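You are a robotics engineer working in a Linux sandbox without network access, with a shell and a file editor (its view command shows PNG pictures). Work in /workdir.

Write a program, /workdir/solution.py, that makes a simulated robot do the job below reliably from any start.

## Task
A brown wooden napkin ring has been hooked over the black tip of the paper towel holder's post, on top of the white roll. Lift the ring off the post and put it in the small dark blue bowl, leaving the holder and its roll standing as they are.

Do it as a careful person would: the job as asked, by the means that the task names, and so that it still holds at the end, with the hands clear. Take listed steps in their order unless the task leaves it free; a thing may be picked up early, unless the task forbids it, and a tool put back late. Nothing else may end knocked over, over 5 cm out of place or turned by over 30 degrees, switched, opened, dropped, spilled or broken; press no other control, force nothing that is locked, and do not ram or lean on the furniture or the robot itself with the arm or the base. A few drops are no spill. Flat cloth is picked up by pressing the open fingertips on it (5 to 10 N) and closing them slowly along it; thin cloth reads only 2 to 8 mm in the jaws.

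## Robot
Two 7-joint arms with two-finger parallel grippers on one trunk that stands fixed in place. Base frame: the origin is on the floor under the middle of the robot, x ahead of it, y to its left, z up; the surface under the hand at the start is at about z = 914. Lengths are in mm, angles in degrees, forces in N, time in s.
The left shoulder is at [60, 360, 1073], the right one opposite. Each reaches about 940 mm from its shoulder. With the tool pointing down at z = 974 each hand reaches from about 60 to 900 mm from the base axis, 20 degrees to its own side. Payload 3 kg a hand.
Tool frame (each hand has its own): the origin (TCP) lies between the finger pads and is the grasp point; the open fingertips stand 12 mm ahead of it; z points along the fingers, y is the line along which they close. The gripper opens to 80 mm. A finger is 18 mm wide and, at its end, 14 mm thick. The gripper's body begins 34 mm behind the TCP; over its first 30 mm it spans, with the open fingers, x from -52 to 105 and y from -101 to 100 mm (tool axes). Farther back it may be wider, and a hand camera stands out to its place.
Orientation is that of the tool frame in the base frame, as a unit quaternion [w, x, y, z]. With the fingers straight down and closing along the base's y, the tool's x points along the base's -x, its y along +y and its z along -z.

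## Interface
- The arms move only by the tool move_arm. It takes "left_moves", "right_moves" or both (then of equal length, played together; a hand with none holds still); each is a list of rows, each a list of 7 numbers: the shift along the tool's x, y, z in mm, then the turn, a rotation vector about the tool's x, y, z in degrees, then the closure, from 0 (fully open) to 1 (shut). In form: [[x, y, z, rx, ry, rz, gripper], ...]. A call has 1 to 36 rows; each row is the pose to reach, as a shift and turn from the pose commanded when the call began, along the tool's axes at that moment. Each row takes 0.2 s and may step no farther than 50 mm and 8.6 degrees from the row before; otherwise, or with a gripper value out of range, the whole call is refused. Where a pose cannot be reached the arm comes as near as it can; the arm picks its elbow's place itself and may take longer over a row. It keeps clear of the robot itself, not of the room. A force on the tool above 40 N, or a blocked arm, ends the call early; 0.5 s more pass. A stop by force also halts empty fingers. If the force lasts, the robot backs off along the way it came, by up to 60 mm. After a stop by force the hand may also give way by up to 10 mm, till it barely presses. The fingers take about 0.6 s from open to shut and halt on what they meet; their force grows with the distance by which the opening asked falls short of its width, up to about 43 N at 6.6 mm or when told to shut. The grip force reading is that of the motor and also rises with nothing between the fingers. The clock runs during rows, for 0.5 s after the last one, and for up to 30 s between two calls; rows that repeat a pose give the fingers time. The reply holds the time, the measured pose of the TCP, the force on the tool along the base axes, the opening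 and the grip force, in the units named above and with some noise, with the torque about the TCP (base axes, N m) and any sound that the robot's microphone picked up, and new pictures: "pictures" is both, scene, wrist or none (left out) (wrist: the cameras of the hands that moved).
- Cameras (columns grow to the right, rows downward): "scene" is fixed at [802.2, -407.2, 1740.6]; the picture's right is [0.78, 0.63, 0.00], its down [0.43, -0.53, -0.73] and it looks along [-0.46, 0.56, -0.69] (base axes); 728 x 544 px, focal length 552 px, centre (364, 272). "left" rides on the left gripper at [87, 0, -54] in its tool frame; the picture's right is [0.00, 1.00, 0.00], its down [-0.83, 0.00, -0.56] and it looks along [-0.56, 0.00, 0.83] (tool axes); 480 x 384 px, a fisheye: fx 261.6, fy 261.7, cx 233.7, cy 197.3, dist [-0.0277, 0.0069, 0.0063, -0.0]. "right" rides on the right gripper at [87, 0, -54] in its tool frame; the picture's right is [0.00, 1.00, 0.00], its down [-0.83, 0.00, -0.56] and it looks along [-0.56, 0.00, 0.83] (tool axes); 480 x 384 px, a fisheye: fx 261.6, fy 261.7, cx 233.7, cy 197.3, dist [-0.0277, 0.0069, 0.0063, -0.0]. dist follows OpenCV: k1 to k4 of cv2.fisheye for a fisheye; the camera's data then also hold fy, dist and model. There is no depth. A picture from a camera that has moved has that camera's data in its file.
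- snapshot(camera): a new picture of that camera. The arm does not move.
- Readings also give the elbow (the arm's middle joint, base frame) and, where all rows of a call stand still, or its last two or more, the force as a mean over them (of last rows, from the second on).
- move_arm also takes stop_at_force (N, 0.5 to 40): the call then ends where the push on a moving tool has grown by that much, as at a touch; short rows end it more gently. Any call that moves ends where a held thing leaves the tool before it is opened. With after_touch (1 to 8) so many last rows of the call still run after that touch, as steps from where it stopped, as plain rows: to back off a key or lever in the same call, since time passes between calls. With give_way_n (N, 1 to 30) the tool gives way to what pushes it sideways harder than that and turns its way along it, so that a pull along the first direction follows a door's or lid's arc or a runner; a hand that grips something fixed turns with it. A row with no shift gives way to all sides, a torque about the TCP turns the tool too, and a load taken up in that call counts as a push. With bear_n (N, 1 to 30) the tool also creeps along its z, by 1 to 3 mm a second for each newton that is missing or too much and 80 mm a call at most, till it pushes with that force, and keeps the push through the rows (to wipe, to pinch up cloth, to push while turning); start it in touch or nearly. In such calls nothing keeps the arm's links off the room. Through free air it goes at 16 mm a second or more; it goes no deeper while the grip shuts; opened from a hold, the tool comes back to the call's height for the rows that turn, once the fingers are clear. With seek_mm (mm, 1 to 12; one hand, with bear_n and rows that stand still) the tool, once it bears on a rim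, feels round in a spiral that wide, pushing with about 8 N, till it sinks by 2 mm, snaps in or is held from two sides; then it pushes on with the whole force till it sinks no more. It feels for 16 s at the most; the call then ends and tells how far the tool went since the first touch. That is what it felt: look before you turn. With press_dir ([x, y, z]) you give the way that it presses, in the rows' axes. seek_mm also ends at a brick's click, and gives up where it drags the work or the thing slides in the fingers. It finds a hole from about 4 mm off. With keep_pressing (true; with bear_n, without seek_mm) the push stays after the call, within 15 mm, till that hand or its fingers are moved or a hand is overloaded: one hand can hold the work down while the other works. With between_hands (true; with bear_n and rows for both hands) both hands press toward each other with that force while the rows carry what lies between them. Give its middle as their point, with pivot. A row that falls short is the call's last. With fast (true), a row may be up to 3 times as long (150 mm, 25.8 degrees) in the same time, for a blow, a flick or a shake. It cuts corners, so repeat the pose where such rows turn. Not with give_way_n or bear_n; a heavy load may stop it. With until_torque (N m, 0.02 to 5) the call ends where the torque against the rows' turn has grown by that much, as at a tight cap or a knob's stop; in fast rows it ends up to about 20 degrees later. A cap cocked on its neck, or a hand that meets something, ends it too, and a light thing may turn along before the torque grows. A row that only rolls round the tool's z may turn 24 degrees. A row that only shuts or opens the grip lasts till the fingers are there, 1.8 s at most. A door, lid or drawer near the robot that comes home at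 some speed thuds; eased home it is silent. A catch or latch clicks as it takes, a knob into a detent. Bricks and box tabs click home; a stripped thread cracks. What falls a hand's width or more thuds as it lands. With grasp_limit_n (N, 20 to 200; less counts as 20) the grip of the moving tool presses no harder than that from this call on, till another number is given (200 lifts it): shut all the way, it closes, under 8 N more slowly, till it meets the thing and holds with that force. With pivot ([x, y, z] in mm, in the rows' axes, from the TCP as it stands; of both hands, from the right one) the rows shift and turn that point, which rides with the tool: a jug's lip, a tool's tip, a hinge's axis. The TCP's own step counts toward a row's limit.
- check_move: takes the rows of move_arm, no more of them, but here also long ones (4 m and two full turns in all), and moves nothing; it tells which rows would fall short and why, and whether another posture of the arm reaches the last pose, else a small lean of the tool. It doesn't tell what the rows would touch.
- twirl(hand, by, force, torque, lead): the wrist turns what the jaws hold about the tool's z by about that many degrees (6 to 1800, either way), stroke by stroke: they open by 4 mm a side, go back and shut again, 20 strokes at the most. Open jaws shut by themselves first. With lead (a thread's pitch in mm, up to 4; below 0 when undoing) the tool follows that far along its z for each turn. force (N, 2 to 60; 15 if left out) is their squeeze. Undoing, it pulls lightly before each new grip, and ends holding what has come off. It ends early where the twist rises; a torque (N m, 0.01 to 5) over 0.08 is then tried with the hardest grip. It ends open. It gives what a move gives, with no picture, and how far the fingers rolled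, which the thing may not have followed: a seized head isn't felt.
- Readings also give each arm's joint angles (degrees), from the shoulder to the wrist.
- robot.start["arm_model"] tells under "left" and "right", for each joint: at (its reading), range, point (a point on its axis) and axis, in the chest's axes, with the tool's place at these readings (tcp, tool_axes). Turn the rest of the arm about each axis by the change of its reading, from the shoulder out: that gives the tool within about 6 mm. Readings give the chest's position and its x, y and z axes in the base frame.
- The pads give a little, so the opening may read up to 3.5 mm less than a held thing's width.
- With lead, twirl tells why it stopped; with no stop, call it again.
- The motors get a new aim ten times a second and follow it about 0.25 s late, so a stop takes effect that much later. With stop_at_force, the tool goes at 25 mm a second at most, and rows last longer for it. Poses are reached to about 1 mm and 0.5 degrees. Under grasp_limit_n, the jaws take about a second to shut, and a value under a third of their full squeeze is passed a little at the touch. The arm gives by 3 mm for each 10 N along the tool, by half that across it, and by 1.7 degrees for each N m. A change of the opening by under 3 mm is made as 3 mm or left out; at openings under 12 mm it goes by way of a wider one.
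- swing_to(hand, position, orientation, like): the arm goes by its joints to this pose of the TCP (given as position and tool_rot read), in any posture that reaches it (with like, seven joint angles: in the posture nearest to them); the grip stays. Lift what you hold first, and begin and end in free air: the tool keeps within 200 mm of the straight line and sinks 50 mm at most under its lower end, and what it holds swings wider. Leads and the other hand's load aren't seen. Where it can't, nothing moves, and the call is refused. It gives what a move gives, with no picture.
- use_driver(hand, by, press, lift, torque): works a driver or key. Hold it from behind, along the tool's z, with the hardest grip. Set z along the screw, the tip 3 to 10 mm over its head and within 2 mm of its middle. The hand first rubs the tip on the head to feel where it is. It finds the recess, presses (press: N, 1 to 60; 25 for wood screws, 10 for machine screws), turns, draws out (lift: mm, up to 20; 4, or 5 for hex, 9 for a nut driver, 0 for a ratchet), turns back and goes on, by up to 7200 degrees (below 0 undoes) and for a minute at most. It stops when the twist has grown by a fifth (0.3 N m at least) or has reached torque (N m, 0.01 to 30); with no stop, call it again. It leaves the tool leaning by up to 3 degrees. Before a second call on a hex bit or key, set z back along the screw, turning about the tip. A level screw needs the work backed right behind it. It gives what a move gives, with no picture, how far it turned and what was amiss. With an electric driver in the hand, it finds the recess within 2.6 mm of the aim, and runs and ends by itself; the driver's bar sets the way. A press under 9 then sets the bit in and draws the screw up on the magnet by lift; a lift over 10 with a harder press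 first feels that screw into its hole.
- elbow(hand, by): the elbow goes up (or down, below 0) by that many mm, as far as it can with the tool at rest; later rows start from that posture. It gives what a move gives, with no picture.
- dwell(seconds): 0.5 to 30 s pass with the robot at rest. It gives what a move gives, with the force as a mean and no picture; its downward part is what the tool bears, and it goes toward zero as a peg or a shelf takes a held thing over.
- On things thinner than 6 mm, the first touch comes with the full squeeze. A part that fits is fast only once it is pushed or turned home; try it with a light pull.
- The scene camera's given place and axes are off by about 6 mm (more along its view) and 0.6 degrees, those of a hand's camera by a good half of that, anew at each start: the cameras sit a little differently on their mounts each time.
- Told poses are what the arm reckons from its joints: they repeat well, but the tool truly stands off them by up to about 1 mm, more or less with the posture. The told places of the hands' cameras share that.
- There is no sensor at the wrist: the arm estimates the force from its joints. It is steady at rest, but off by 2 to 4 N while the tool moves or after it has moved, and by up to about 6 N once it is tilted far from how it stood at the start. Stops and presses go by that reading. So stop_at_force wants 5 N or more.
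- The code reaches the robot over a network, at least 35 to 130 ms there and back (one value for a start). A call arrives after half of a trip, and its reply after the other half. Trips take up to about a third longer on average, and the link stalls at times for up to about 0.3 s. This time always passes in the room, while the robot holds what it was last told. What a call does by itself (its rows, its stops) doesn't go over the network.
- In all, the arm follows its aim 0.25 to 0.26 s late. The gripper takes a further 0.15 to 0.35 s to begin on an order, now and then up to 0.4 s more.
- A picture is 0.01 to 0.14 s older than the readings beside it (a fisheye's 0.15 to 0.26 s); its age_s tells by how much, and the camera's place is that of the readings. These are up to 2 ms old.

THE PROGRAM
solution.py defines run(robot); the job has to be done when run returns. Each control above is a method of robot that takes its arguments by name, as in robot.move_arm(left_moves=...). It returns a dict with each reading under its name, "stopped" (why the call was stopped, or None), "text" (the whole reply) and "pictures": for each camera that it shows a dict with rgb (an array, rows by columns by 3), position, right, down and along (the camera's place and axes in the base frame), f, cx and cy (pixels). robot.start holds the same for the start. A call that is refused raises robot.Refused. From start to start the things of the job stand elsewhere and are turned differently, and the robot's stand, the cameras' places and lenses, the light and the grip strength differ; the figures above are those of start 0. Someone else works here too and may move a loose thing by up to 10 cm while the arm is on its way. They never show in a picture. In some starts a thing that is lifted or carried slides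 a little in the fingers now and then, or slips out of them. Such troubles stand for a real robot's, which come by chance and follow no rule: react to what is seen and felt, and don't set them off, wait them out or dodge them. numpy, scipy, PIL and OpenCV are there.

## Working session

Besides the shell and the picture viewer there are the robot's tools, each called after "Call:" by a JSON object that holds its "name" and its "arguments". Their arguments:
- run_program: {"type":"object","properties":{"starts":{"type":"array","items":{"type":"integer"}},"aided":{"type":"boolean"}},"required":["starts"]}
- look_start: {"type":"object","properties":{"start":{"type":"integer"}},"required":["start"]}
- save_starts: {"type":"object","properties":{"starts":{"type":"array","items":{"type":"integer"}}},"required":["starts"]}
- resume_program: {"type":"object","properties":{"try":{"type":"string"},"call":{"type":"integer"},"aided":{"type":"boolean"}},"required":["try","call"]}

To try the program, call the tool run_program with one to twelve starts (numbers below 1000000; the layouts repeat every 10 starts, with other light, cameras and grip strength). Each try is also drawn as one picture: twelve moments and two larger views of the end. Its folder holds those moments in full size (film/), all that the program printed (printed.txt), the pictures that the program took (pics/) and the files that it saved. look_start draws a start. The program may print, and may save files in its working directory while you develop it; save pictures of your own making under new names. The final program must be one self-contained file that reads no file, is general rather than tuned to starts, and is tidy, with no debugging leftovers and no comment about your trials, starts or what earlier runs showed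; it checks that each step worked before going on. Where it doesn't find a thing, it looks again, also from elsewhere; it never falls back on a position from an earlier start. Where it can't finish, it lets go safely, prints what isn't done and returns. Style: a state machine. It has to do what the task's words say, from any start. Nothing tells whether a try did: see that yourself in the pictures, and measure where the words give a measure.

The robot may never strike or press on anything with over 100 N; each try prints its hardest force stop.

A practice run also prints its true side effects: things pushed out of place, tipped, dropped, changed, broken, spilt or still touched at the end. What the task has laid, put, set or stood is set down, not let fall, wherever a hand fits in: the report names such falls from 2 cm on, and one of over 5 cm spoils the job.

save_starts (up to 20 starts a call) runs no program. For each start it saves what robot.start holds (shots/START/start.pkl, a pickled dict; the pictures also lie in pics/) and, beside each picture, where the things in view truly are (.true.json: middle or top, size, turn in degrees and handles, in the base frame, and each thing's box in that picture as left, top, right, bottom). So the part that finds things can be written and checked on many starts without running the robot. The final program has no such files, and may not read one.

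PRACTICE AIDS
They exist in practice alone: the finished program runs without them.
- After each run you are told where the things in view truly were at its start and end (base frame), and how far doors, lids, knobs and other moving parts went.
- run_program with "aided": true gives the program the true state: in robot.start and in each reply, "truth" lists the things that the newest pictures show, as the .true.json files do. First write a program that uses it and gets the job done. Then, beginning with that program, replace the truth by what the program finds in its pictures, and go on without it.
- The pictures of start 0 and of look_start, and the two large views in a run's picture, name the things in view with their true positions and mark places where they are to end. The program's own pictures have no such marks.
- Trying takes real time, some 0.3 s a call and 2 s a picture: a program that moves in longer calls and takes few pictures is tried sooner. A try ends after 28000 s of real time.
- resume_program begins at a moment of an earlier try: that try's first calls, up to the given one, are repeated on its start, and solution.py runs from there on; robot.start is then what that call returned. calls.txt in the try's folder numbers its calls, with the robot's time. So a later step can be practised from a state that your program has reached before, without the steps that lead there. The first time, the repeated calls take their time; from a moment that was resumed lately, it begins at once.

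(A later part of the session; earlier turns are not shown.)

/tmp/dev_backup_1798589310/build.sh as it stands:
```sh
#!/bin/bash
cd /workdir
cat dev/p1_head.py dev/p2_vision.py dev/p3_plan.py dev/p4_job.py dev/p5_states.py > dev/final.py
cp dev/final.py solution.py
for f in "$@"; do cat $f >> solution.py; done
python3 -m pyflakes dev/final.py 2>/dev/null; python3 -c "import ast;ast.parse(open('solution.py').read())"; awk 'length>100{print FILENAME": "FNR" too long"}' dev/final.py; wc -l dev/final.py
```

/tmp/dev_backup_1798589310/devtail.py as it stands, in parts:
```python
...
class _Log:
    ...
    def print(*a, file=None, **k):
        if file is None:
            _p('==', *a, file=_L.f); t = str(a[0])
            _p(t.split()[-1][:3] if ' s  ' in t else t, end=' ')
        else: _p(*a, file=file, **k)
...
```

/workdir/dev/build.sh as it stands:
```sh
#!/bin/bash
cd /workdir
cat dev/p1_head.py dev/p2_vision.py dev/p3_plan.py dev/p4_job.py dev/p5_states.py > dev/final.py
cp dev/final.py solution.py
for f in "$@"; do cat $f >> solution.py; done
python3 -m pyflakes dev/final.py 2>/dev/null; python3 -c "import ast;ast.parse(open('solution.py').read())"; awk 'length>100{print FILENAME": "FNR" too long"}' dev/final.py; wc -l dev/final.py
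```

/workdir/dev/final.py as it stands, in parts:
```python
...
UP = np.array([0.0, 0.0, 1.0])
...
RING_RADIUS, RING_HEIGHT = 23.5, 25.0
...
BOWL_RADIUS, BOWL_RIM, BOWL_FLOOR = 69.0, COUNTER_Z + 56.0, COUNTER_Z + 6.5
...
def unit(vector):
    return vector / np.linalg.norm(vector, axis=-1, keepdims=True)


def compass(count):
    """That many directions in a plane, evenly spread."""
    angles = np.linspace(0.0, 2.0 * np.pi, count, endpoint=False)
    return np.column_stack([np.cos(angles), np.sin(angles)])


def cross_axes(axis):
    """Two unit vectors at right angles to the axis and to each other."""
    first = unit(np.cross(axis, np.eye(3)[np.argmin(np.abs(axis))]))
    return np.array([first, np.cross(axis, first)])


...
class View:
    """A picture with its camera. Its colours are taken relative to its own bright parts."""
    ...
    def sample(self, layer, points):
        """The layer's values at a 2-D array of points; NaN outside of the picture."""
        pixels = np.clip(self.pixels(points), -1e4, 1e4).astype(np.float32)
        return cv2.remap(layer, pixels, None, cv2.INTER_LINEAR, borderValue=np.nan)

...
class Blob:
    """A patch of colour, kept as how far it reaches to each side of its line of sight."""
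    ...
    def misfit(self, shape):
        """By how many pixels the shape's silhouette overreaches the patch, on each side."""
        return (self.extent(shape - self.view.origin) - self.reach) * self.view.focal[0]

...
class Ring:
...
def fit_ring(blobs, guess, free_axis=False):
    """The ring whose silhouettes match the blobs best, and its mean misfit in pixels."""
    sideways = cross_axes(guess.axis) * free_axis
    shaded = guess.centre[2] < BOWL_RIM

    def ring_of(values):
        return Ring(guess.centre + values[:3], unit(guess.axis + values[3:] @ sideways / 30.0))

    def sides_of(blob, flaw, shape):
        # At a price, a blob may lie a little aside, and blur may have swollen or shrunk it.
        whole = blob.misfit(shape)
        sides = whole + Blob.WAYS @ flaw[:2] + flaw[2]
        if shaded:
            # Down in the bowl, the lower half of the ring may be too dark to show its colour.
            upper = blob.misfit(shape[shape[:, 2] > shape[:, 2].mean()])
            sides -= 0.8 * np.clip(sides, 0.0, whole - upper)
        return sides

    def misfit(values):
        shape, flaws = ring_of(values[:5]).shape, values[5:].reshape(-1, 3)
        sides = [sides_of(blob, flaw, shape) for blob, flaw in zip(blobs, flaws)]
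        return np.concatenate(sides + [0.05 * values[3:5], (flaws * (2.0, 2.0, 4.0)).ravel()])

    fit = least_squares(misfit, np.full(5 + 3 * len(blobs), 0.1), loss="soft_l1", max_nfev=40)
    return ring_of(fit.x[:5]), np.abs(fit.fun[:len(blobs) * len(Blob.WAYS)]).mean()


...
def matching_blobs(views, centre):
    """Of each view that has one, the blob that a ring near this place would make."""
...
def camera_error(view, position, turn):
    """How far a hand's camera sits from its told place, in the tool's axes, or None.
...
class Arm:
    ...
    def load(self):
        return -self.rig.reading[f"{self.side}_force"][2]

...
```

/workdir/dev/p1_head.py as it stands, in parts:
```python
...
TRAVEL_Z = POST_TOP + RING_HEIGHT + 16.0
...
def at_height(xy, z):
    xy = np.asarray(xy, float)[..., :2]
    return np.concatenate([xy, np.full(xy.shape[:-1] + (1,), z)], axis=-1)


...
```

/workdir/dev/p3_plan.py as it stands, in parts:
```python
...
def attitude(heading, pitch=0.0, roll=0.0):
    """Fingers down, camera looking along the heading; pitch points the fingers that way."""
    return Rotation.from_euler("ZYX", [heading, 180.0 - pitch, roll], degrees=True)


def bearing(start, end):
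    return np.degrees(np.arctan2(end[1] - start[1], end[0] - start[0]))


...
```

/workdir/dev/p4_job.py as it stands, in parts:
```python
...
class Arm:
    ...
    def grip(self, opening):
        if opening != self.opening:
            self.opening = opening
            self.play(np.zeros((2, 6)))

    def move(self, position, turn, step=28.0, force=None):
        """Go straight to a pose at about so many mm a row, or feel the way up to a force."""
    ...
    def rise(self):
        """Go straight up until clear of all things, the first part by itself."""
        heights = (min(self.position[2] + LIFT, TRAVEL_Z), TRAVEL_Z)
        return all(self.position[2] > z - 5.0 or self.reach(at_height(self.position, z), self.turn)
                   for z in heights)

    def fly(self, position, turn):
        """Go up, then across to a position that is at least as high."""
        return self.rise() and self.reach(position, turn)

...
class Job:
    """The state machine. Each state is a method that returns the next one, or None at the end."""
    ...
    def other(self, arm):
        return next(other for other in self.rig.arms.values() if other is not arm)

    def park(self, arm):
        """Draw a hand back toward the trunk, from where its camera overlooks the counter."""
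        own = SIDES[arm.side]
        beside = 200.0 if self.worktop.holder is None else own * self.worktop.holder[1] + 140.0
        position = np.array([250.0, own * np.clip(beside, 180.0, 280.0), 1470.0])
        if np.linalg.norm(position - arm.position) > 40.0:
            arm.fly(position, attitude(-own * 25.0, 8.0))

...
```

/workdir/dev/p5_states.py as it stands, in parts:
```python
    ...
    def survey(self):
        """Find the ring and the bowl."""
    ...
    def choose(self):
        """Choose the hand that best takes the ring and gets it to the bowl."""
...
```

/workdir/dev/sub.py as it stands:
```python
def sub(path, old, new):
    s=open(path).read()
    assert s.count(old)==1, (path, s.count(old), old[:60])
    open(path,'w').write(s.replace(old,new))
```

View /workdir/dev/a.png

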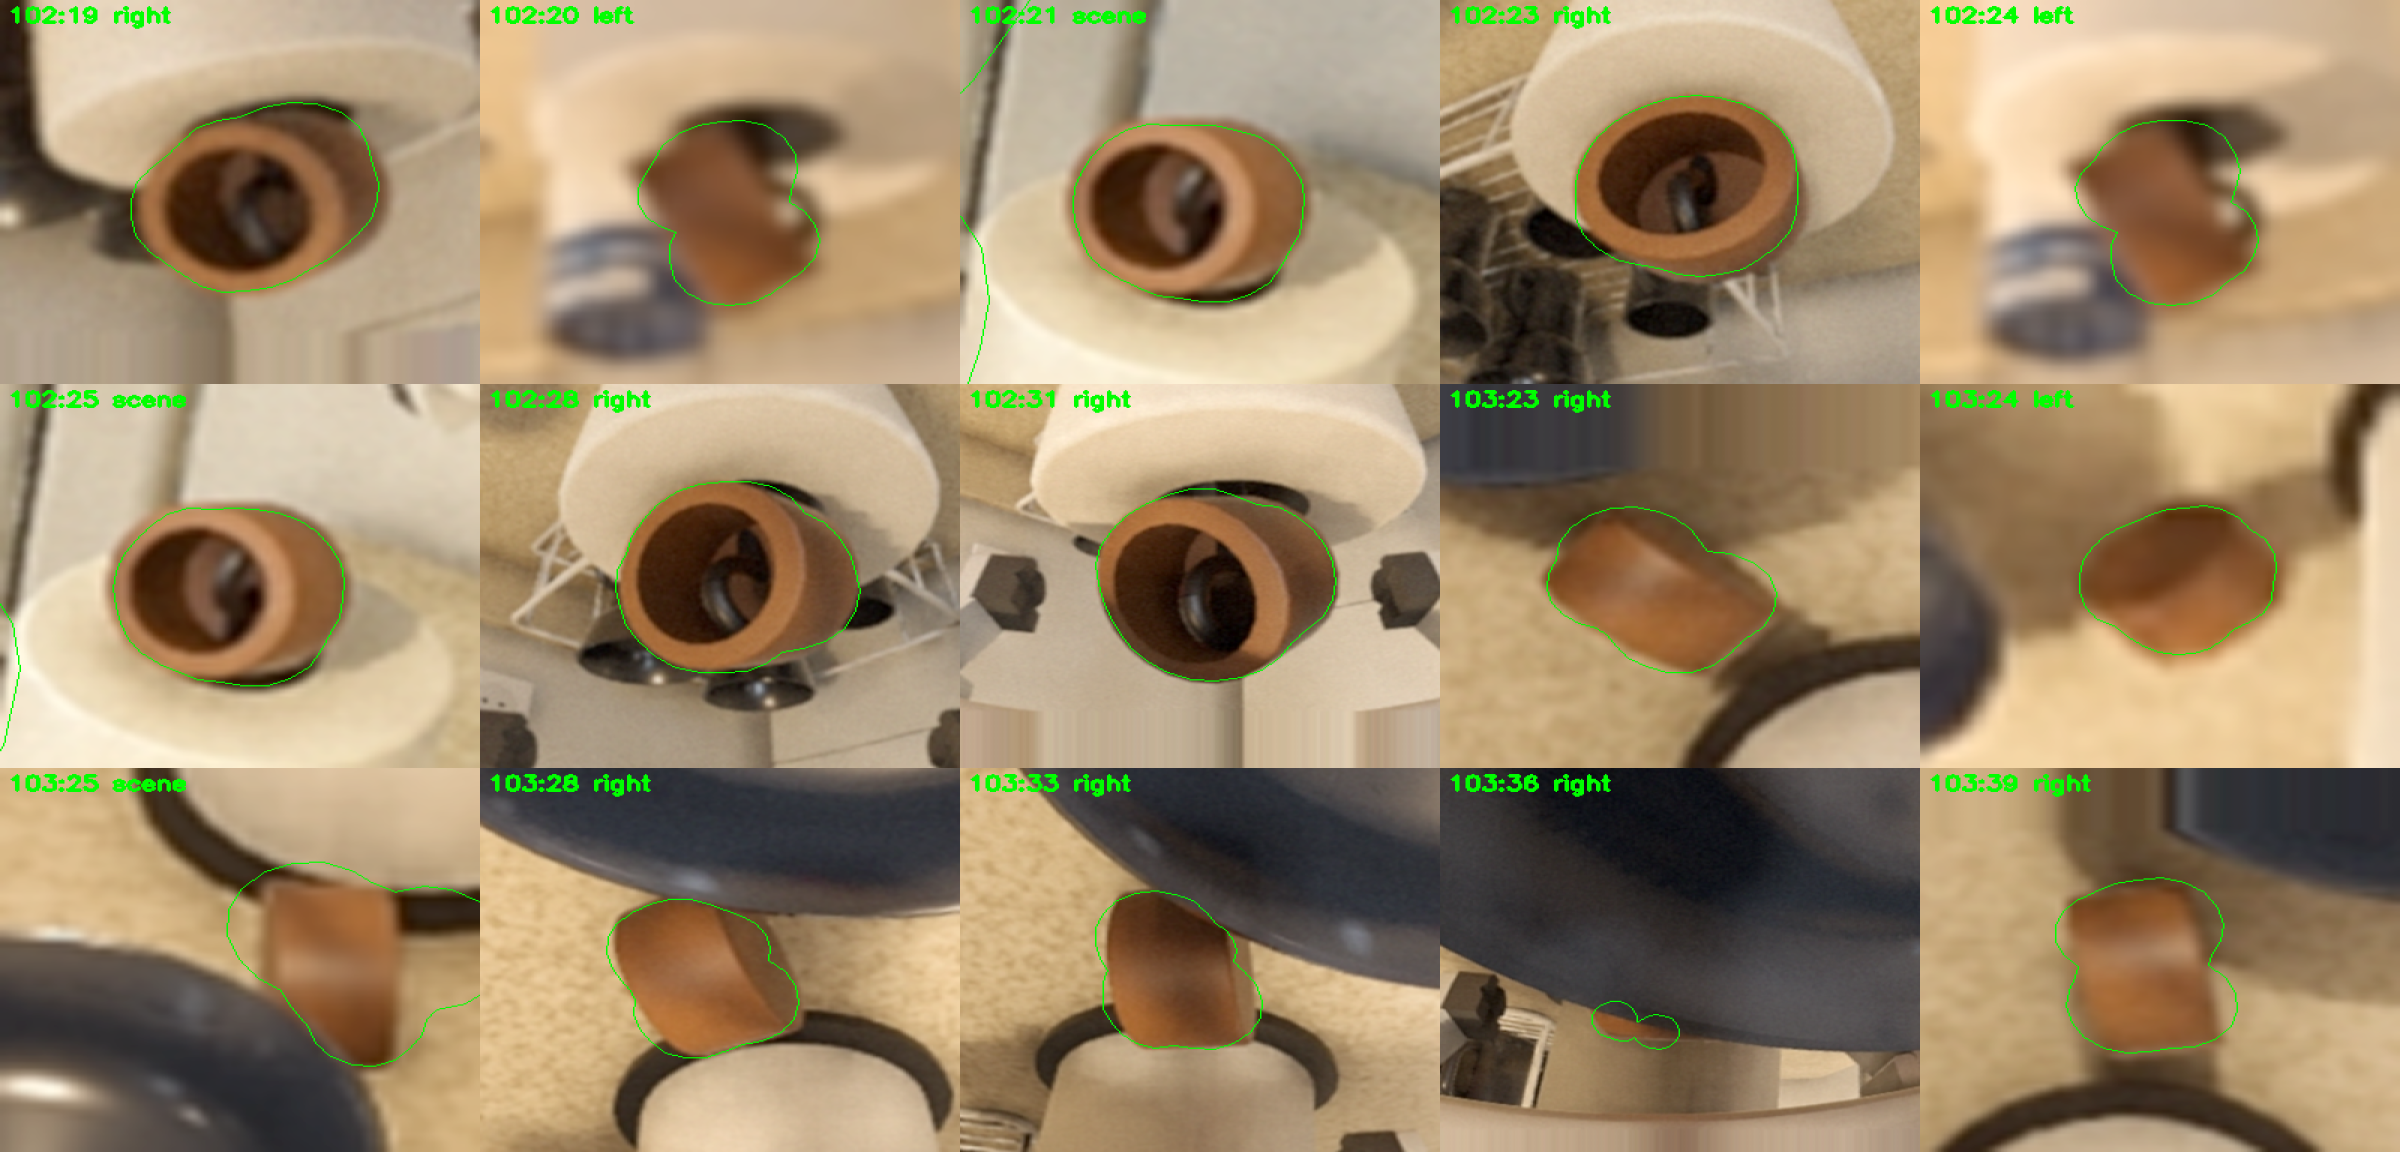

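```bash
cd /workdir; python3 - <<'E'
import sys; sys.path.insert(0,'dev')
from sub import sub
V='dev/p2_vision.py'
sub(V,'''    shaded = guess.centre[2] < BOWL_RIM
''','')
s=open(V).read()
a=s.index('    def sides_of(blob'); b=s.index('        return np.concatenate(sides + [0.05')
s=s[:a]+'''    def misfit(values):
        # At a price, each blob may lie a little aside, and blur may have swollen or shrunk it.
        shape, flaws = ring_of(values[:5]).shape, values[5:].reshape(-1, 3)
        sides = [blob.misfit(shape) + Blob.WAYS @ flaw[:2] + flaw[2]
                 for blob, flaw in zip(blobs, flaws)]
'''+s[b:]
open(V,'w').write(s)
E
dev/build.sh
cat > dev/lib.py <<'E'
import sys, time, pickle, glob, re, os; sys.path.insert(0,'dev')
exec(open('dev/final.py').read())
np.set_printoptions(precision=1,suppress=True,linewidth=220)
def views(d):
    L=pickle.load(open(f'runs/{d}/log.pkl','rb')); st=dict(L[0][2]); out={}; errs={'left':[],'right':[]}
    for i,(n,kw,r) in enumerate(L):
        st={**st,**r}
        for cam,p in (r.get('pictures') or {}).items():
            if cam=='scene': v=View(p)
            else:
                T=Rotation.from_quat(np.roll(st[cam+'_tool_rot'],-1))
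                if st[cam+'_width']>79 and len(errs[cam])<3:
                    e=camera_error(View(p),np.array(st[cam+'_position']),T)
                    if e is not None: errs[cam].append(e)
                v=View(p,T.apply(np.median(errs[cam],axis=0)) if errs[cam] else 0.)
            v.cam=cam; v.st=st
            out[i if i else cam]=v
    return out
E
cat > dev/t16.py <<'E'
exec(open('dev/lib.py').read())
def contrast(blob, ring):
    view=blob.view
    # slide the ring onto the blob's own line of sight
    r=fit_ring([blob],ring)[0]
    face=r.axis*np.copysign(1.0,r.axis@(view.origin-r.centre))
    ways=compass(32)@cross_axes(face)
    pts=r.centre+face*RING_HEIGHT/2+ways*np.array([19.5,14.0])[:,None,None]
    rim,bore=view.sample(view.light,pts)
    return np.nan_to_num(np.clip(rim-bore,-0.3,0.3)).mean()/0.3
def cands(blobs,c):
    out=[fit_ring(blobs,Ring(c,UP))]
    axes=[unit(np.append(way,rise)) for way,rise in zip(compass(8),(0.0,0.8)*4)]
    for ax in axes:
        r,m=fit_ring(blobs,Ring(c,ax),True)
        if all(abs(r.axis@o.axis)<0.985 for o,_ in out[1:]): out.append((r,m))
    return out
CASES=[('007_start102',(609,132,1221),(.14,.93,-.35),((19,20,21),(23,24,25),(28,23),(31,))),
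('006_start101',(611,85,1221),(.17,-.86,.47),((19,20,21),(23,24,25),(28,23),(31,))),
('006_start108',(597,21,1220),(.65,.75,-.07),((19,20,21),(23,24,25),(27,23))),
('007_start103',(601,-10,937),(1,.1,0),((19,20,21),(23,24,25),(28,23),(39,40,41))),
('007_start103',(610,90,1209.5),UP,(('left','right','scene'),(3,4,5),(7,3),(10,))),
('007_start102',(610,140,1209.5),UP,(('left','right','scene'),(3,4,5),(7,3),(10,))),
]
for d,c,ax,groups in CASES:
    V=views(d); c=np.array(c,float); ax=unit(np.array(ax,float))
    for g in groups:
        b=matching_blobs([V[i] for i in g if i in V],c)
        print(d,g,[round(x.half_width*x.view.focal[0]) for x in b])
        for r,m in cands(b,c):
            print('     err %3.0f tilt %3.0f m %.2f'%(np.degrees(np.arccos(min(1,abs(r.axis@ax)))),r.tilt,m),r.centre-c,np.array([contrast(x,r) for x in b])*10)
E
python3 dev/t16.py
```

```text
996 dev/final.py
007_start102 (19, 20, 21) [21, 10, 18]
     err  70 tilt   0 m 1.33 [-0.1  0.2 -1.2] [ 2.   3.6 -0.4]
     err  84 tilt  80 m 1.36 [ 0.4  0.5 -0.8] [-2.2  2.2 -2.6]
     err  35 tilt  76 m 1.03 [ 0.3 -0.1 -1. ] [ 3.3 -0.5  0.4]
     err  13 tilt  64 m 0.65 [-0.2  0.5 -0.7] [9.5 0.7 8.2]
     err  66 tilt  18 m 1.15 [-0.1  0.4 -0.3] [0.8 3.5 0.8]
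007_start102 (23, 24, 25) [46, 10, 18]
     err  70 tilt   0 m 1.14 [ 1.3  1.2 -1.8] [-1.8  3.2 -0.2]
     err  34 tilt  50 m 1.01 [ 1.8 -0.1 -0. ] [4.9 1.3 6.5]
     err  65 tilt   5 m 1.10 [ 1.4  1.2 -2.2] [-1.3  2.8  0.2]
     err   6 tilt  75 m 0.85 [ 1.1  1.7 -3.2] [ 8.  -2.9  7. ]
     err  25 tilt  72 m 1.06 [ 1.9  0.7 -2.2] [ 7.3  0.4 -1.3]
007_start102 (28, 23) [58, 46]
     err  70 tilt   0 m 1.86 [0.2 0.5 1.6] [ 0.1 -1.8]
     err  54 tilt  71 m 1.42 [-0.6 -0.9  2.5] [1.5 3. ]
     err  11 tilt  62 m 1.31 [-0.6  0.3  1.6] [ 8.9 10. ]
     err  75 tilt  23 m 1.92 [-0.5  0.4  1.8] [-0.3 -3.9]
     err  39 tilt  49 m 1.57 [ 0.1 -0.4  0.6] [1.8 3.9]
007_start102 (31,) [69]
     err  70 tilt   0 m 6.95 [-0.6 -0.3  1.8] [1.]
     err  54 tilt  78 m 1.25 [0.2 0.4 1.8] [1.9]
     err  11 tilt  71 m 1.29 [-1.   0.8  0.9] [5.2]
     err  62 tilt  54 m 1.10 [0.1 0.6 1. ] [2.7]
     err   7 tilt  63 m 1.36 [0.5 0.5 1.4] [10.]
006_start101 (19, 20, 21) [20, 10]
     err  62 tilt   0 m 2.60 [ 4.1 -5.  -1.1] [2.2 1.4]
     err  84 tilt  53 m 1.38 [ 6.2 -5.7 -2.6] [0.  0.4]
     err  25 tilt  75 m 2.06 [ 4.9 -4.7 -0.9] [ 1.6 -3. ]
     err   9 tilt  54 m 1.96 [ 3.9 -5.4 -1.9] [5.4 0.5]
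006_start101 (23, 24, 25) [38, 10, 18]
     err  62 tilt   0 m 2.18 [ 4.7 -2.  -6.1] [0.9 0.8 2.6]
     err  81 tilt  62 m 1.90 [ 5.5 -1.7 -7.1] [ 0.5 -1.8  1.3]
     err  69 tilt  51 m 2.36 [ 2.1  0.2 -2.4] [2.1 3.3 0.6]
     err   1 tilt  63 m 0.77 [ 0.2 -0.9 -0.8] [ 4.1  0.5 10. ]
     err  89 tilt  41 m 2.07 [ 1.8 -2.2 -1.4] [ 1.5 -0.3  0.6]
006_start101 (28, 23) [50, 38]
     err  62 tilt   0 m 3.15 [ 0.8  1.4 -1.7] [4.9 0.9]
     err   1 tilt  62 m 1.04 [0.5 0.8 0.4] [10.   5.5]
     err  60 tilt   7 m 3.18 [ 1.   1.3 -1.5] [5.  1.5]
006_start101 (31,) [65]
     err  62 tilt   0 m 5.86 [ 1.5 -0.6  2.2] [7.3]
     err  24 tilt  82 m 1.65 [-0.  -0.5  2.7] [8.]
     err  19 tilt  70 m 1.39 [ 2.9 -0.6  2.1] [8.9]
     err  53 tilt  78 m 1.67 [ 0.  -0.3  1.7] [4.3]
     err  24 tilt  40 m 1.53 [1.2 0.4 1.3] [6.2]
006_start108 (19, 20, 21) [24, 11, 25]
     err  86 tilt   0 m 1.71 [ 2.4 -1.   0.3] [1.2 2.4 0.7]
     err  48 tilt  69 m 1.76 [ 2.3 -1.   0.6] [3.  0.4 0.9]
     err   0 tilt  86 m 0.85 [ 2.5 -0.9  0.9] [ 9.3 -2.   0.5]
     err  58 tilt  81 m 1.29 [ 2.4 -1.2  0.5] [ 3.7 -3.9  2.5]
     err  76 tilt  66 m 1.41 [ 2.1 -1.   0.8] [ 0.5 -2.   1.3]
     err  53 tilt  35 m 0.94 [ 2.1 -1.5  0.5] [ 0.1  2.1 -1. ]
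006_start108 (23, 24, 25) [41, 11, 25]
     err  86 tilt   0 m 1.71 [ 0.8  1.3 -2.2] [-3.   1.9 -0.4]
     err   1 tilt  85 m 0.84 [-0.1  0.2 -1.2] [ 9.6 -0.8 -0.9]
     err  67 tilt  27 m 1.62 [0.4 1.2 0.5] [-1.2 -0.4 -0.3]
     err  77 tilt  46 m 1.32 [ 0.3  1.5 -1. ] [-0.8 -1.9  2.1]
     err  59 tilt  30 m 1.10 [ 0.9 -0.6 -0.5] [ 0.7  1.6 -3.5]
     err  82 tilt  25 m 1.59 [ 1.3  0.9 -0.3] [-0.9  2.1 -0.9]
006_start108 (27, 23) [53, 41]
     err  86 tilt   0 m 3.17 [ 0.4  2.  -1.8] [-1.7 -3. ]
     err  74 tilt  46 m 1.58 [-1.   1.3  0. ] [-0.5 -0.7]
     err  64 tilt  30 m 1.65 [-1.3  0.8 -0.4] [1.  0.4]
     err   1 tilt  85 m 1.09 [-1.1  0.1 -0.4] [10.   9.7]
     err  59 tilt  35 m 1.78 [-0.  -0.2 -0.1] [2.3 0.2]
     err  36 tilt  50 m 2.05 [-0.5  0.9  1.5] [2.4 2.3]
007_start103 (19, 20, 21) [14, 8, 12]
     err  90 tilt   0 m 1.16 [ 3.2 -0.3 -1. ] [-0.1  1.2  1.4]
     err   4 tilt  87 m 0.83 [ 3.1 -0.5 -1.1] [ 1.4  3.2 -3.4]
     err  24 tilt  67 m 0.92 [ 2.5 -0.4 -0.2] [-2.   2.4  0.3]
     err  75 tilt  34 m 1.00 [ 2.7 -0.1 -0.1] [ 1.2  2.3 -0.1]
     err  73 tilt  18 m 1.03 [ 4.  -0.7 -1.8] [1.3 1.7 0.2]
007_start103 (23, 24, 25) [15, 8]
     err  90 tilt   0 m 1.18 [ 3.2 -1.8 -4.3] [0.2 1.6]
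     err   2 tilt  88 m 0.39 [ 3.5 -1.5 -3.9] [0.4 3.1]
     err  78 tilt  31 m 0.93 [ 3.1 -1.1 -3. ] [0.7 2.3]
     err  75 tilt  26 m 0.98 [ 3.3 -1.4 -4.1] [0.3 1.4]
     err  15 tilt  76 m 0.55 [ 4.  -1.5 -4.2] [-2.5  2.2]
007_start103 (28, 23) [34, 15]
     err  90 tilt   0 m 2.58 [  9.   15.4 -15.4] [0.8 0.2]
     err   4 tilt  86 m 1.01 [ 4.8  8.  -7.6] [1.8 0.1]
     err  28 tilt  66 m 1.29 [ 6.6  8.6 -7.8] [-1.6 -0.1]
     err  80 tilt  55 m 2.37 [ 7.3 12.  -9.9] [ 0.1 -0.4]
     err  76 tilt  14 m 2.19 [  9.7  16.9 -17.9] [0.4 0.6]
     err  81 tilt  35 m 2.37 [ 3.5  3.1 -1.1] [0.4 0.3]
007_start103 (39, 40, 41) [15, 8]
     err  90 tilt   0 m 1.11 [ 1.  -1.2 -1.8] [-0.3  1.7]
     err   1 tilt  89 m 0.34 [ 1.1 -0.8 -1.5] [-1.6  3.8]
     err  88 tilt   7 m 1.08 [ 1.  -1.1 -1.7] [-1.2  1.5]
     err  85 tilt  31 m 1.10 [ 0.8 -0.5 -0.6] [1. 2.]
007_start103 ('left', 'right', 'scene') [21, 13, 13]
     err   0 tilt   0 m 0.34 [ 5.2 -0.3 -2.4] [10.   5.6  7.7]
     err  90 tilt  90 m 1.13 [ 5.  -0.1 -3.1] [ 2.2  2.6 -1.2]
     err  62 tilt  62 m 1.03 [ 5.1 -0.  -2.8] [ 2.6  0.6 -0.5]
     err  62 tilt  62 m 1.06 [ 6.  -0.  -3.7] [3.  2.1 0.3]
     err  65 tilt  65 m 0.56 [ 5.  -0.6 -2.6] [2.  2.4 0.3]
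007_start103 (3, 4, 5) [41, 11, 14]
     err   0 tilt   0 m 0.46 [ 1.3  2.2 -2.3] [9.6 9.7 8.7]
     err  62 tilt  62 m 0.79 [ 1.2  2.  -1.4] [2.7 3.2 1.7]
     err   4 tilt   4 m 0.41 [ 1.2  2.  -2.3] [9.8 9.8 8.6]
     err  65 tilt  65 m 1.15 [ 1.5  1.1 -1.7] [ 1.5  1.4 -2.8]
     err  53 tilt  53 m 1.36 [-0.1  2.  -0.7] [5.  3.6 0.3]
     err  61 tilt  61 m 0.81 [ 1.3  2.  -1.2] [1.6 4.1 1.2]
     err  60 tilt  60 m 1.13 [ 1.3  1.2 -1.3] [ 4.3  3.1 -0.9]
007_start103 (7, 3) [51, 41]
     err   0 tilt   0 m 0.79 [-0.1  0.6 -0.8] [7.5 9.6]
     err  60 tilt  60 m 1.27 [-0.2 -0.7  0.1] [2.1 3.8]
     err  59 tilt  59 m 1.38 [-1.3  0.8  0.2] [1.3 1.5]
     err  69 tilt  69 m 1.63 [ 0.2  0.1 -1.6] [2.3 0.1]
     err  69 tilt  69 m 1.51 [-0.3  0.9 -1.9] [2.1 2.3]
     err  56 tilt  56 m 1.69 [-1.1  0.2  0.9] [2.  1.6]
007_start103 (10,) [59]
     err   0 tilt   0 m 0.88 [ 1.3  1.4 -1.2] [8.9]
     err  74 tilt  74 m 4.25 [ 3.7  2.9 -4.3] [0.3]
     err   4 tilt   4 m 0.68 [ 0.8  0.9 -1.2] [6.4]
     err  74 tilt  74 m 4.30 [ 3.8  3.5 -4.7] [0.3]
     err  53 tilt  53 m 4.23 [ 2.4  2.1 -5.2] [0.2]
007_start102 ('left', 'right', 'scene') [16, 14, 17]
     err   0 tilt   0 m 0.44 [ 0.1 -0.1 -0.2] [10.   2.2  7.9]
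     err  84 tilt  84 m 0.97 [ 0.2 -0.3 -1. ] [ 0.7  3.6 -0.9]
     err   3 tilt   3 m 0.43 [ 0.1 -0.2 -0.2] [10.   1.8  7.8]
     err  77 tilt  77 m 0.97 [ 0.5 -0.3 -0.7] [ 2.2  0.3 -4.8]
     err  61 tilt  61 m 1.16 [ 0.7 -0.9 -1.3] [ 3.2  0.9 -2.3]
     err  62 tilt  62 m 0.76 [-0.  -0.5 -0.1] [ 3.4  2.5 -1.1]
     err  54 tilt  54 m 1.36 [-0.4  0.2 -0.2] [ 2.7  2.4 -0.6]
007_start102 (3, 4, 5) [45, 10, 17]
     err   0 tilt   0 m 0.43 [ 0.7  0.3 -0.1] [9.1 9.6 7.9]
     err  73 tilt  73 m 1.22 [-0.3  0.1  0.4] [ 4.4  0.1 -2.6]
     err   4 tilt   4 m 0.40 [ 0.8  0.2 -0.2] [9.2 9.5 7.8]
     err  64 tilt  64 m 1.12 [ 0.9 -0.6  0.2] [ 0.9  2.3 -0.8]
     err  50 tilt  50 m 0.89 [-0.4  0.4  1.8] [1.  5.  0.3]
     err  61 tilt  61 m 1.14 [ 0.8 -0.8  0.7] [ 2.5  3.3 -1.9]
007_start102 (7, 3) [56, 45]
     err   0 tilt   0 m 0.86 [-0.3 -0.6  2.1] [7.4 9.1]
     err  68 tilt  68 m 1.91 [ 0.6  0.  -0. ] [2.9 3.4]
     err  65 tilt  65 m 1.74 [ 0.5 -0.8  1.1] [3.  3.5]
     err  67 tilt  67 m 2.03 [ 0.4  0.3 -0.3] [1.1 1.3]
007_start102 (10,) [62]
     err   0 tilt   0 m 0.85 [ 2.3  2.  -0.6] [2.5]
     err  78 tilt  78 m 5.83 [ 4.5  4.2 -2.8] [1.3]
     err   3 tilt   3 m 0.63 [ 2.1  1.9 -0.8] [3.2]
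     err  76 tilt  76 m 5.77 [ 4.9  4.7 -3. ] [0.3]
     err  60 tilt  60 m 5.67 [ 3.7  3.5 -4. ] [-1.]
```

```bash
cd /workdir; for d in runs/004_* runs/005_* runs/007_start101 runs/007_start109; do echo -n "${d:5} "; grep -A1 "s  close" $d/trace.txt | grep move_arm | head -1 | awk -F'[][]' '{printf "%s w%s | ", $2, $5}'; grep note_hold $d/trace.txt | awk -F'[][]' '{printf "[%s] ", $2}'; echo; done | cut -c1-200
```

```text
004_start20 558.8, 139.9, 1219.3 w 45.8 None | [ 1.9 -0.1 14. ] [ 1.6  0.1 16.4] [ 2.3  0.1 16.1] [ 2.  -0.1 16. ] 
004_start21 609.9, 89.6, 1218.7 w 47.0 None | [2.3 0.2 7.8] [ 1.7 -0.7  8.7] [ 1.5 -0.2  9.7] [ 1.5 -0.2  9.7] 
004_start22 609.0, 139.3, 1220.3 w 46.4 None | [ 2.3 -0.6 12.2] [ 1.6 -0.4 13.1] [ 1.9 -0.7 13.3] [ 1.2 -1.4 13.7] 
005_start23 610.0, 89.6, 1217.9 w 47.3 None | [ 2.  -0.3  6.9] [ 1.3 -0.8  7.4] [ 0.4 -0.6  9.2] [-1.1 -1.5 10.2] 
005_start24 559.2, 139.6, 1217.1 w 46.6 None | [ 1.4 -0.4  7.1] [ 0.6 -0.8  7.7] [ 0.5 -0.6  9.2] [-1.  -1.   9.8] 
005_start25 559.2, 91.0, 1214.8 w 46.6 None | [ 3.4 -0.3  4.8] [0.  0.2 6.4] [ 1.1 -0.   5. ] [-1.2 -0.6  7.2] 
005_start26 609.5, 40.2, 1214.0 w 48.3 None | [-0.8 -0.5  5.4] [-2.1 -1.   6.7] [-1.4 -0.8  7. ] [-5.1 -1.8  9.7] 
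005_start27 559.4, 89.2, 1215.0 w 47.2 None | [ 0.4 -0.1  5. ] [ 0.7 -0.2  5.5] [ 0.6 -0.2  6.4] [-1.  -0.6  6.8] 
005_start28 608.8, 40.8, 1216.6 w 48.2 None | [-0.4 -0.2  6.2] [-1.  -0.6  7.4] [-2.4 -0.8  8.5] [-2.4 -0.8  8.5] 
005_start29 610.1, 89.1, 1214.0 w 47.7 None | [-0.1 -0.7  5.8] [-1.1 -0.6  6.9] [-1.3 -1.   7.7] [-4.7 -2.2 10.5] 
005_start30 559.5, 138.7, 1217.8 w 46.0 None | [ 2.1 -0.4  6.5] [-0.1 -0.8  9.5] [ 0.2 -0.8  9.6] [-1.1 -1.2 10.5] 
005_start31 608.7, 89.5, 1217.0 w 47.2 None | [ 3.4 -1.2  6.5] [-1.2 -0.8  9.2] [-0.9 -0.2  8.5] [-2.2 -0.4  9.6] 
005_start32 608.3, 139.3, 1218.3 w 46.0 None | [ 1.1 -0.8  9.2] [-0.7 -1.6 10.9] [ 0.1 -1.5 11.1] [-2.7 -2.5 12.8] 
005_start33 609.4, 89.1, 1216.2 w 47.3 None | [0.6 0.2 7.6] [0.2 0.2 8.6] [ 0.2 -0.4  9.2] [-3.2 -0.8 11.7] 
005_start34 559.5, 138.9, 1216.4 w 46.5 None | [ 0.5 -0.3  6.7] [-0.3 -0.8  8.4] [-0.3 -0.7  8.8] [-3.  -1.4 10.7] 
007_start101 609.6, 91.4, 1216.2 w 47.5 None | [ 0.8 -0.   0.8] [ 4.7 -0.1 -0.8] [ 5.9  0.1 -0.7] [5.  0.1 1.7] 
007_start109 609.5, 89.6, 1216.8 w 47.4 None | [ 0.6 -0.   7.7] [-1.8 -0.4 15.8] [-1.8  0.4 15.3] [-1.8 -0.2 16. ] [-1.3  0.3 16.2] 
```

```bash
cd /workdir; cat > dev/probe.py <<'E'


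def run(robot):
    np.set_printoptions(precision=1, suppress=True)
    job = Job(robot); job.survey(); job.choose()
    truth = {t['name']: t for t in robot.start['truth']['things']} if isinstance(robot.start['truth'], dict) else {t['name']: t for t in robot.start['truth']}
    bowl = np.array(truth['dark blue bowl']['centre'][:2], float)
    arm = job.rig.arms['right']; job.park(job.other(arm))
    turn = attitude(bearing(arm.shoulder, bowl))
    arm.fly(at_height(bowl, TRAVEL_Z), turn); arm.move(at_height(bowl, 975), turn)
    for opening in (0.0, 36.0, 47.0, 53.0, 58.0, 66.0, 76.0):
        arm.grip(opening)
        arm.move(at_height(bowl, 955), turn, 5.0, 6.0)
        arm.move(at_height(bowl, 925), turn, 0.9, 5.0)
        r = job.rig.reading
        print(opening, arm.width, arm.position - at_height(bowl, 0), r['right_force'], r['stopped'] is not None)
        arm.move(at_height(bowl, 975), turn)
    arm.rise()
    ring = np.array(truth['napkin ring']['centre'], float)
    arm = job.other(arm); job.park(job.other(arm))
    turn = attitude(bearing(arm.shoulder, ring))
    arm.fly(at_height(ring, TRAVEL_Z), turn); arm.grip(58.0); arm.move(at_height(ring, 1250), turn)
    arm.move(at_height(ring, 1220), turn, 5.0, 6.0); arm.move(at_height(ring, 1203), turn, 0.7, 5.0)
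    print('roll', arm.width, arm.position, job.rig.reading['left_force'], job.rig.reading['stopped'] is not None)
    arm.rise()
E
dev/build.sh dev/probe.py
```

```text
996 dev/final.py
```

Call:
{"name": "run_program", "arguments": {"starts": [0,3], "aided": true}}

```text
start 0: the program ran to its end; ended at 88 s after 41 calls; force stops 0; side effects: none; picture: runs/008_start0/film.png
truly, at the start (base frame, mm): napkin ring middle [560.0, 140.0, 1209.0], turned -90.0 degrees; dark blue bowl middle [447.0, -58.0, 942.0], turned -53.0 degrees; paper towel roll middle [560.0, 140.0, 1059.0], turned -90.0 degrees; pink straw cup lid middle [668.0, -90.0, 1135.0], turned -90.0 degrees
truly, at the end (base frame, mm): napkin ring middle [560.0, 140.0, 1209.0], turned -90.0 degrees; dark blue bowl middle [447.0, -58.0, 942.0], turned -54.0 degrees; paper towel roll middle [560.0, 140.0, 1059.0], turned -90.0 degrees; pink straw cup lid middle [668.0, -90.0, 1135.0], turned -90.0 degrees; paper towel holder middle [560.0, 140.0, 1064.0], turned -90.0 degrees; pink straw cup middle [668.0, -90.0, 1009.0], turned -90.0 degrees; black mug middle [729.0, 291.0, 970.0], turned -93.0 degrees; black soup bowl middle [870.0, 310.0, 1045.0], turned -90.0 degrees
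0.0 0.0 [  0.4   0.  936.4] [-0.5, -1.7, 2.4] True
36.0 36.0 [  0.2   0.8 936.4] [-1.8, 0.1, 1.6] True
47.0 47.0 [  0.2   0.1 938.5] [-1.6, 1.2, 1.9] True
53.0 53.0 [ -0.3   0.1 940.4] [-1.8, 2.6, 3.5] True
58.0 58.0 [ -0.2   0.  942. ] [0.2, 1.4, 1.9] True
66.0 66.0 [  0.1   0.3 945.2] [-4.0, 2.0, 2.4] True
76.0 76.0 [  0.8   0.5 949. ] [-0.7, 1.0, 2.5] True
roll 58.0 [ 560.4  139.8 1209.5] [-0.4, -1.4, 1.4] True

start 3: the program ran to its end; ended at 88 s after 41 calls; force stops 0; side effects: none; picture: runs/008_start3/film.png
truly, at the start (base frame, mm): napkin ring middle [610.0, 90.0, 1209.0], turned -90.0 degrees; dark blue bowl middle [548.0, -107.0, 942.0], turned 53.0 degrees; paper towel roll middle [610.0, 90.0, 1059.0], turned -90.0 degrees; pink straw cup lid middle [738.0, -140.0, 1135.0], turned -90.0 degrees
truly, at the end (base frame, mm): napkin ring middle [610.0, 90.0, 1209.0], turned -90.0 degrees; dark blue bowl middle [548.0, -107.0, 942.0], turned 53.0 degrees; paper towel roll middle [610.0, 90.0, 1059.0], turned -90.0 degrees; pink straw cup lid middle [738.0, -140.0, 1135.0], turned -90.0 degrees; paper towel holder middle [610.0, 90.0, 1064.0], turned -90.0 degrees; pink straw cup middle [738.0, -140.0, 1009.0], turned -90.0 degrees; black mug middle [779.0, 241.0, 970.0], turned -93.0 degrees; black soup bowl middle [920.0, 260.0, 1045.0], turned -90.0 degrees
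0.0 0.0 [  0.8   0.1 936.3] [0.0, -1.0, 1.6] True
36.0 36.0 [  0.5   0.8 936.2] [0.3, -1.3, 1.7] True
47.0 47.1 [  0.4   0.  937.5] [-0.5, 0.6, 3.9] True
53.0 53.0 [  0.8   0.5 939.3] [0.9, 3.3, -0.4] True
58.0 57.9 [  0.3  -0.3 941.7] [1.0, 0.3, 2.7] True
66.0 65.9 [  0.2   0.9 944.3] [1.3, -0.5, 2.2] True
76.0 76.0 [  0.1   0.8 948.4] [0.4, -1.4, 1.6] True
roll 58.0 [ 610.5   89.7 1209.3] [1.0, -0.3, 0.8] True
```

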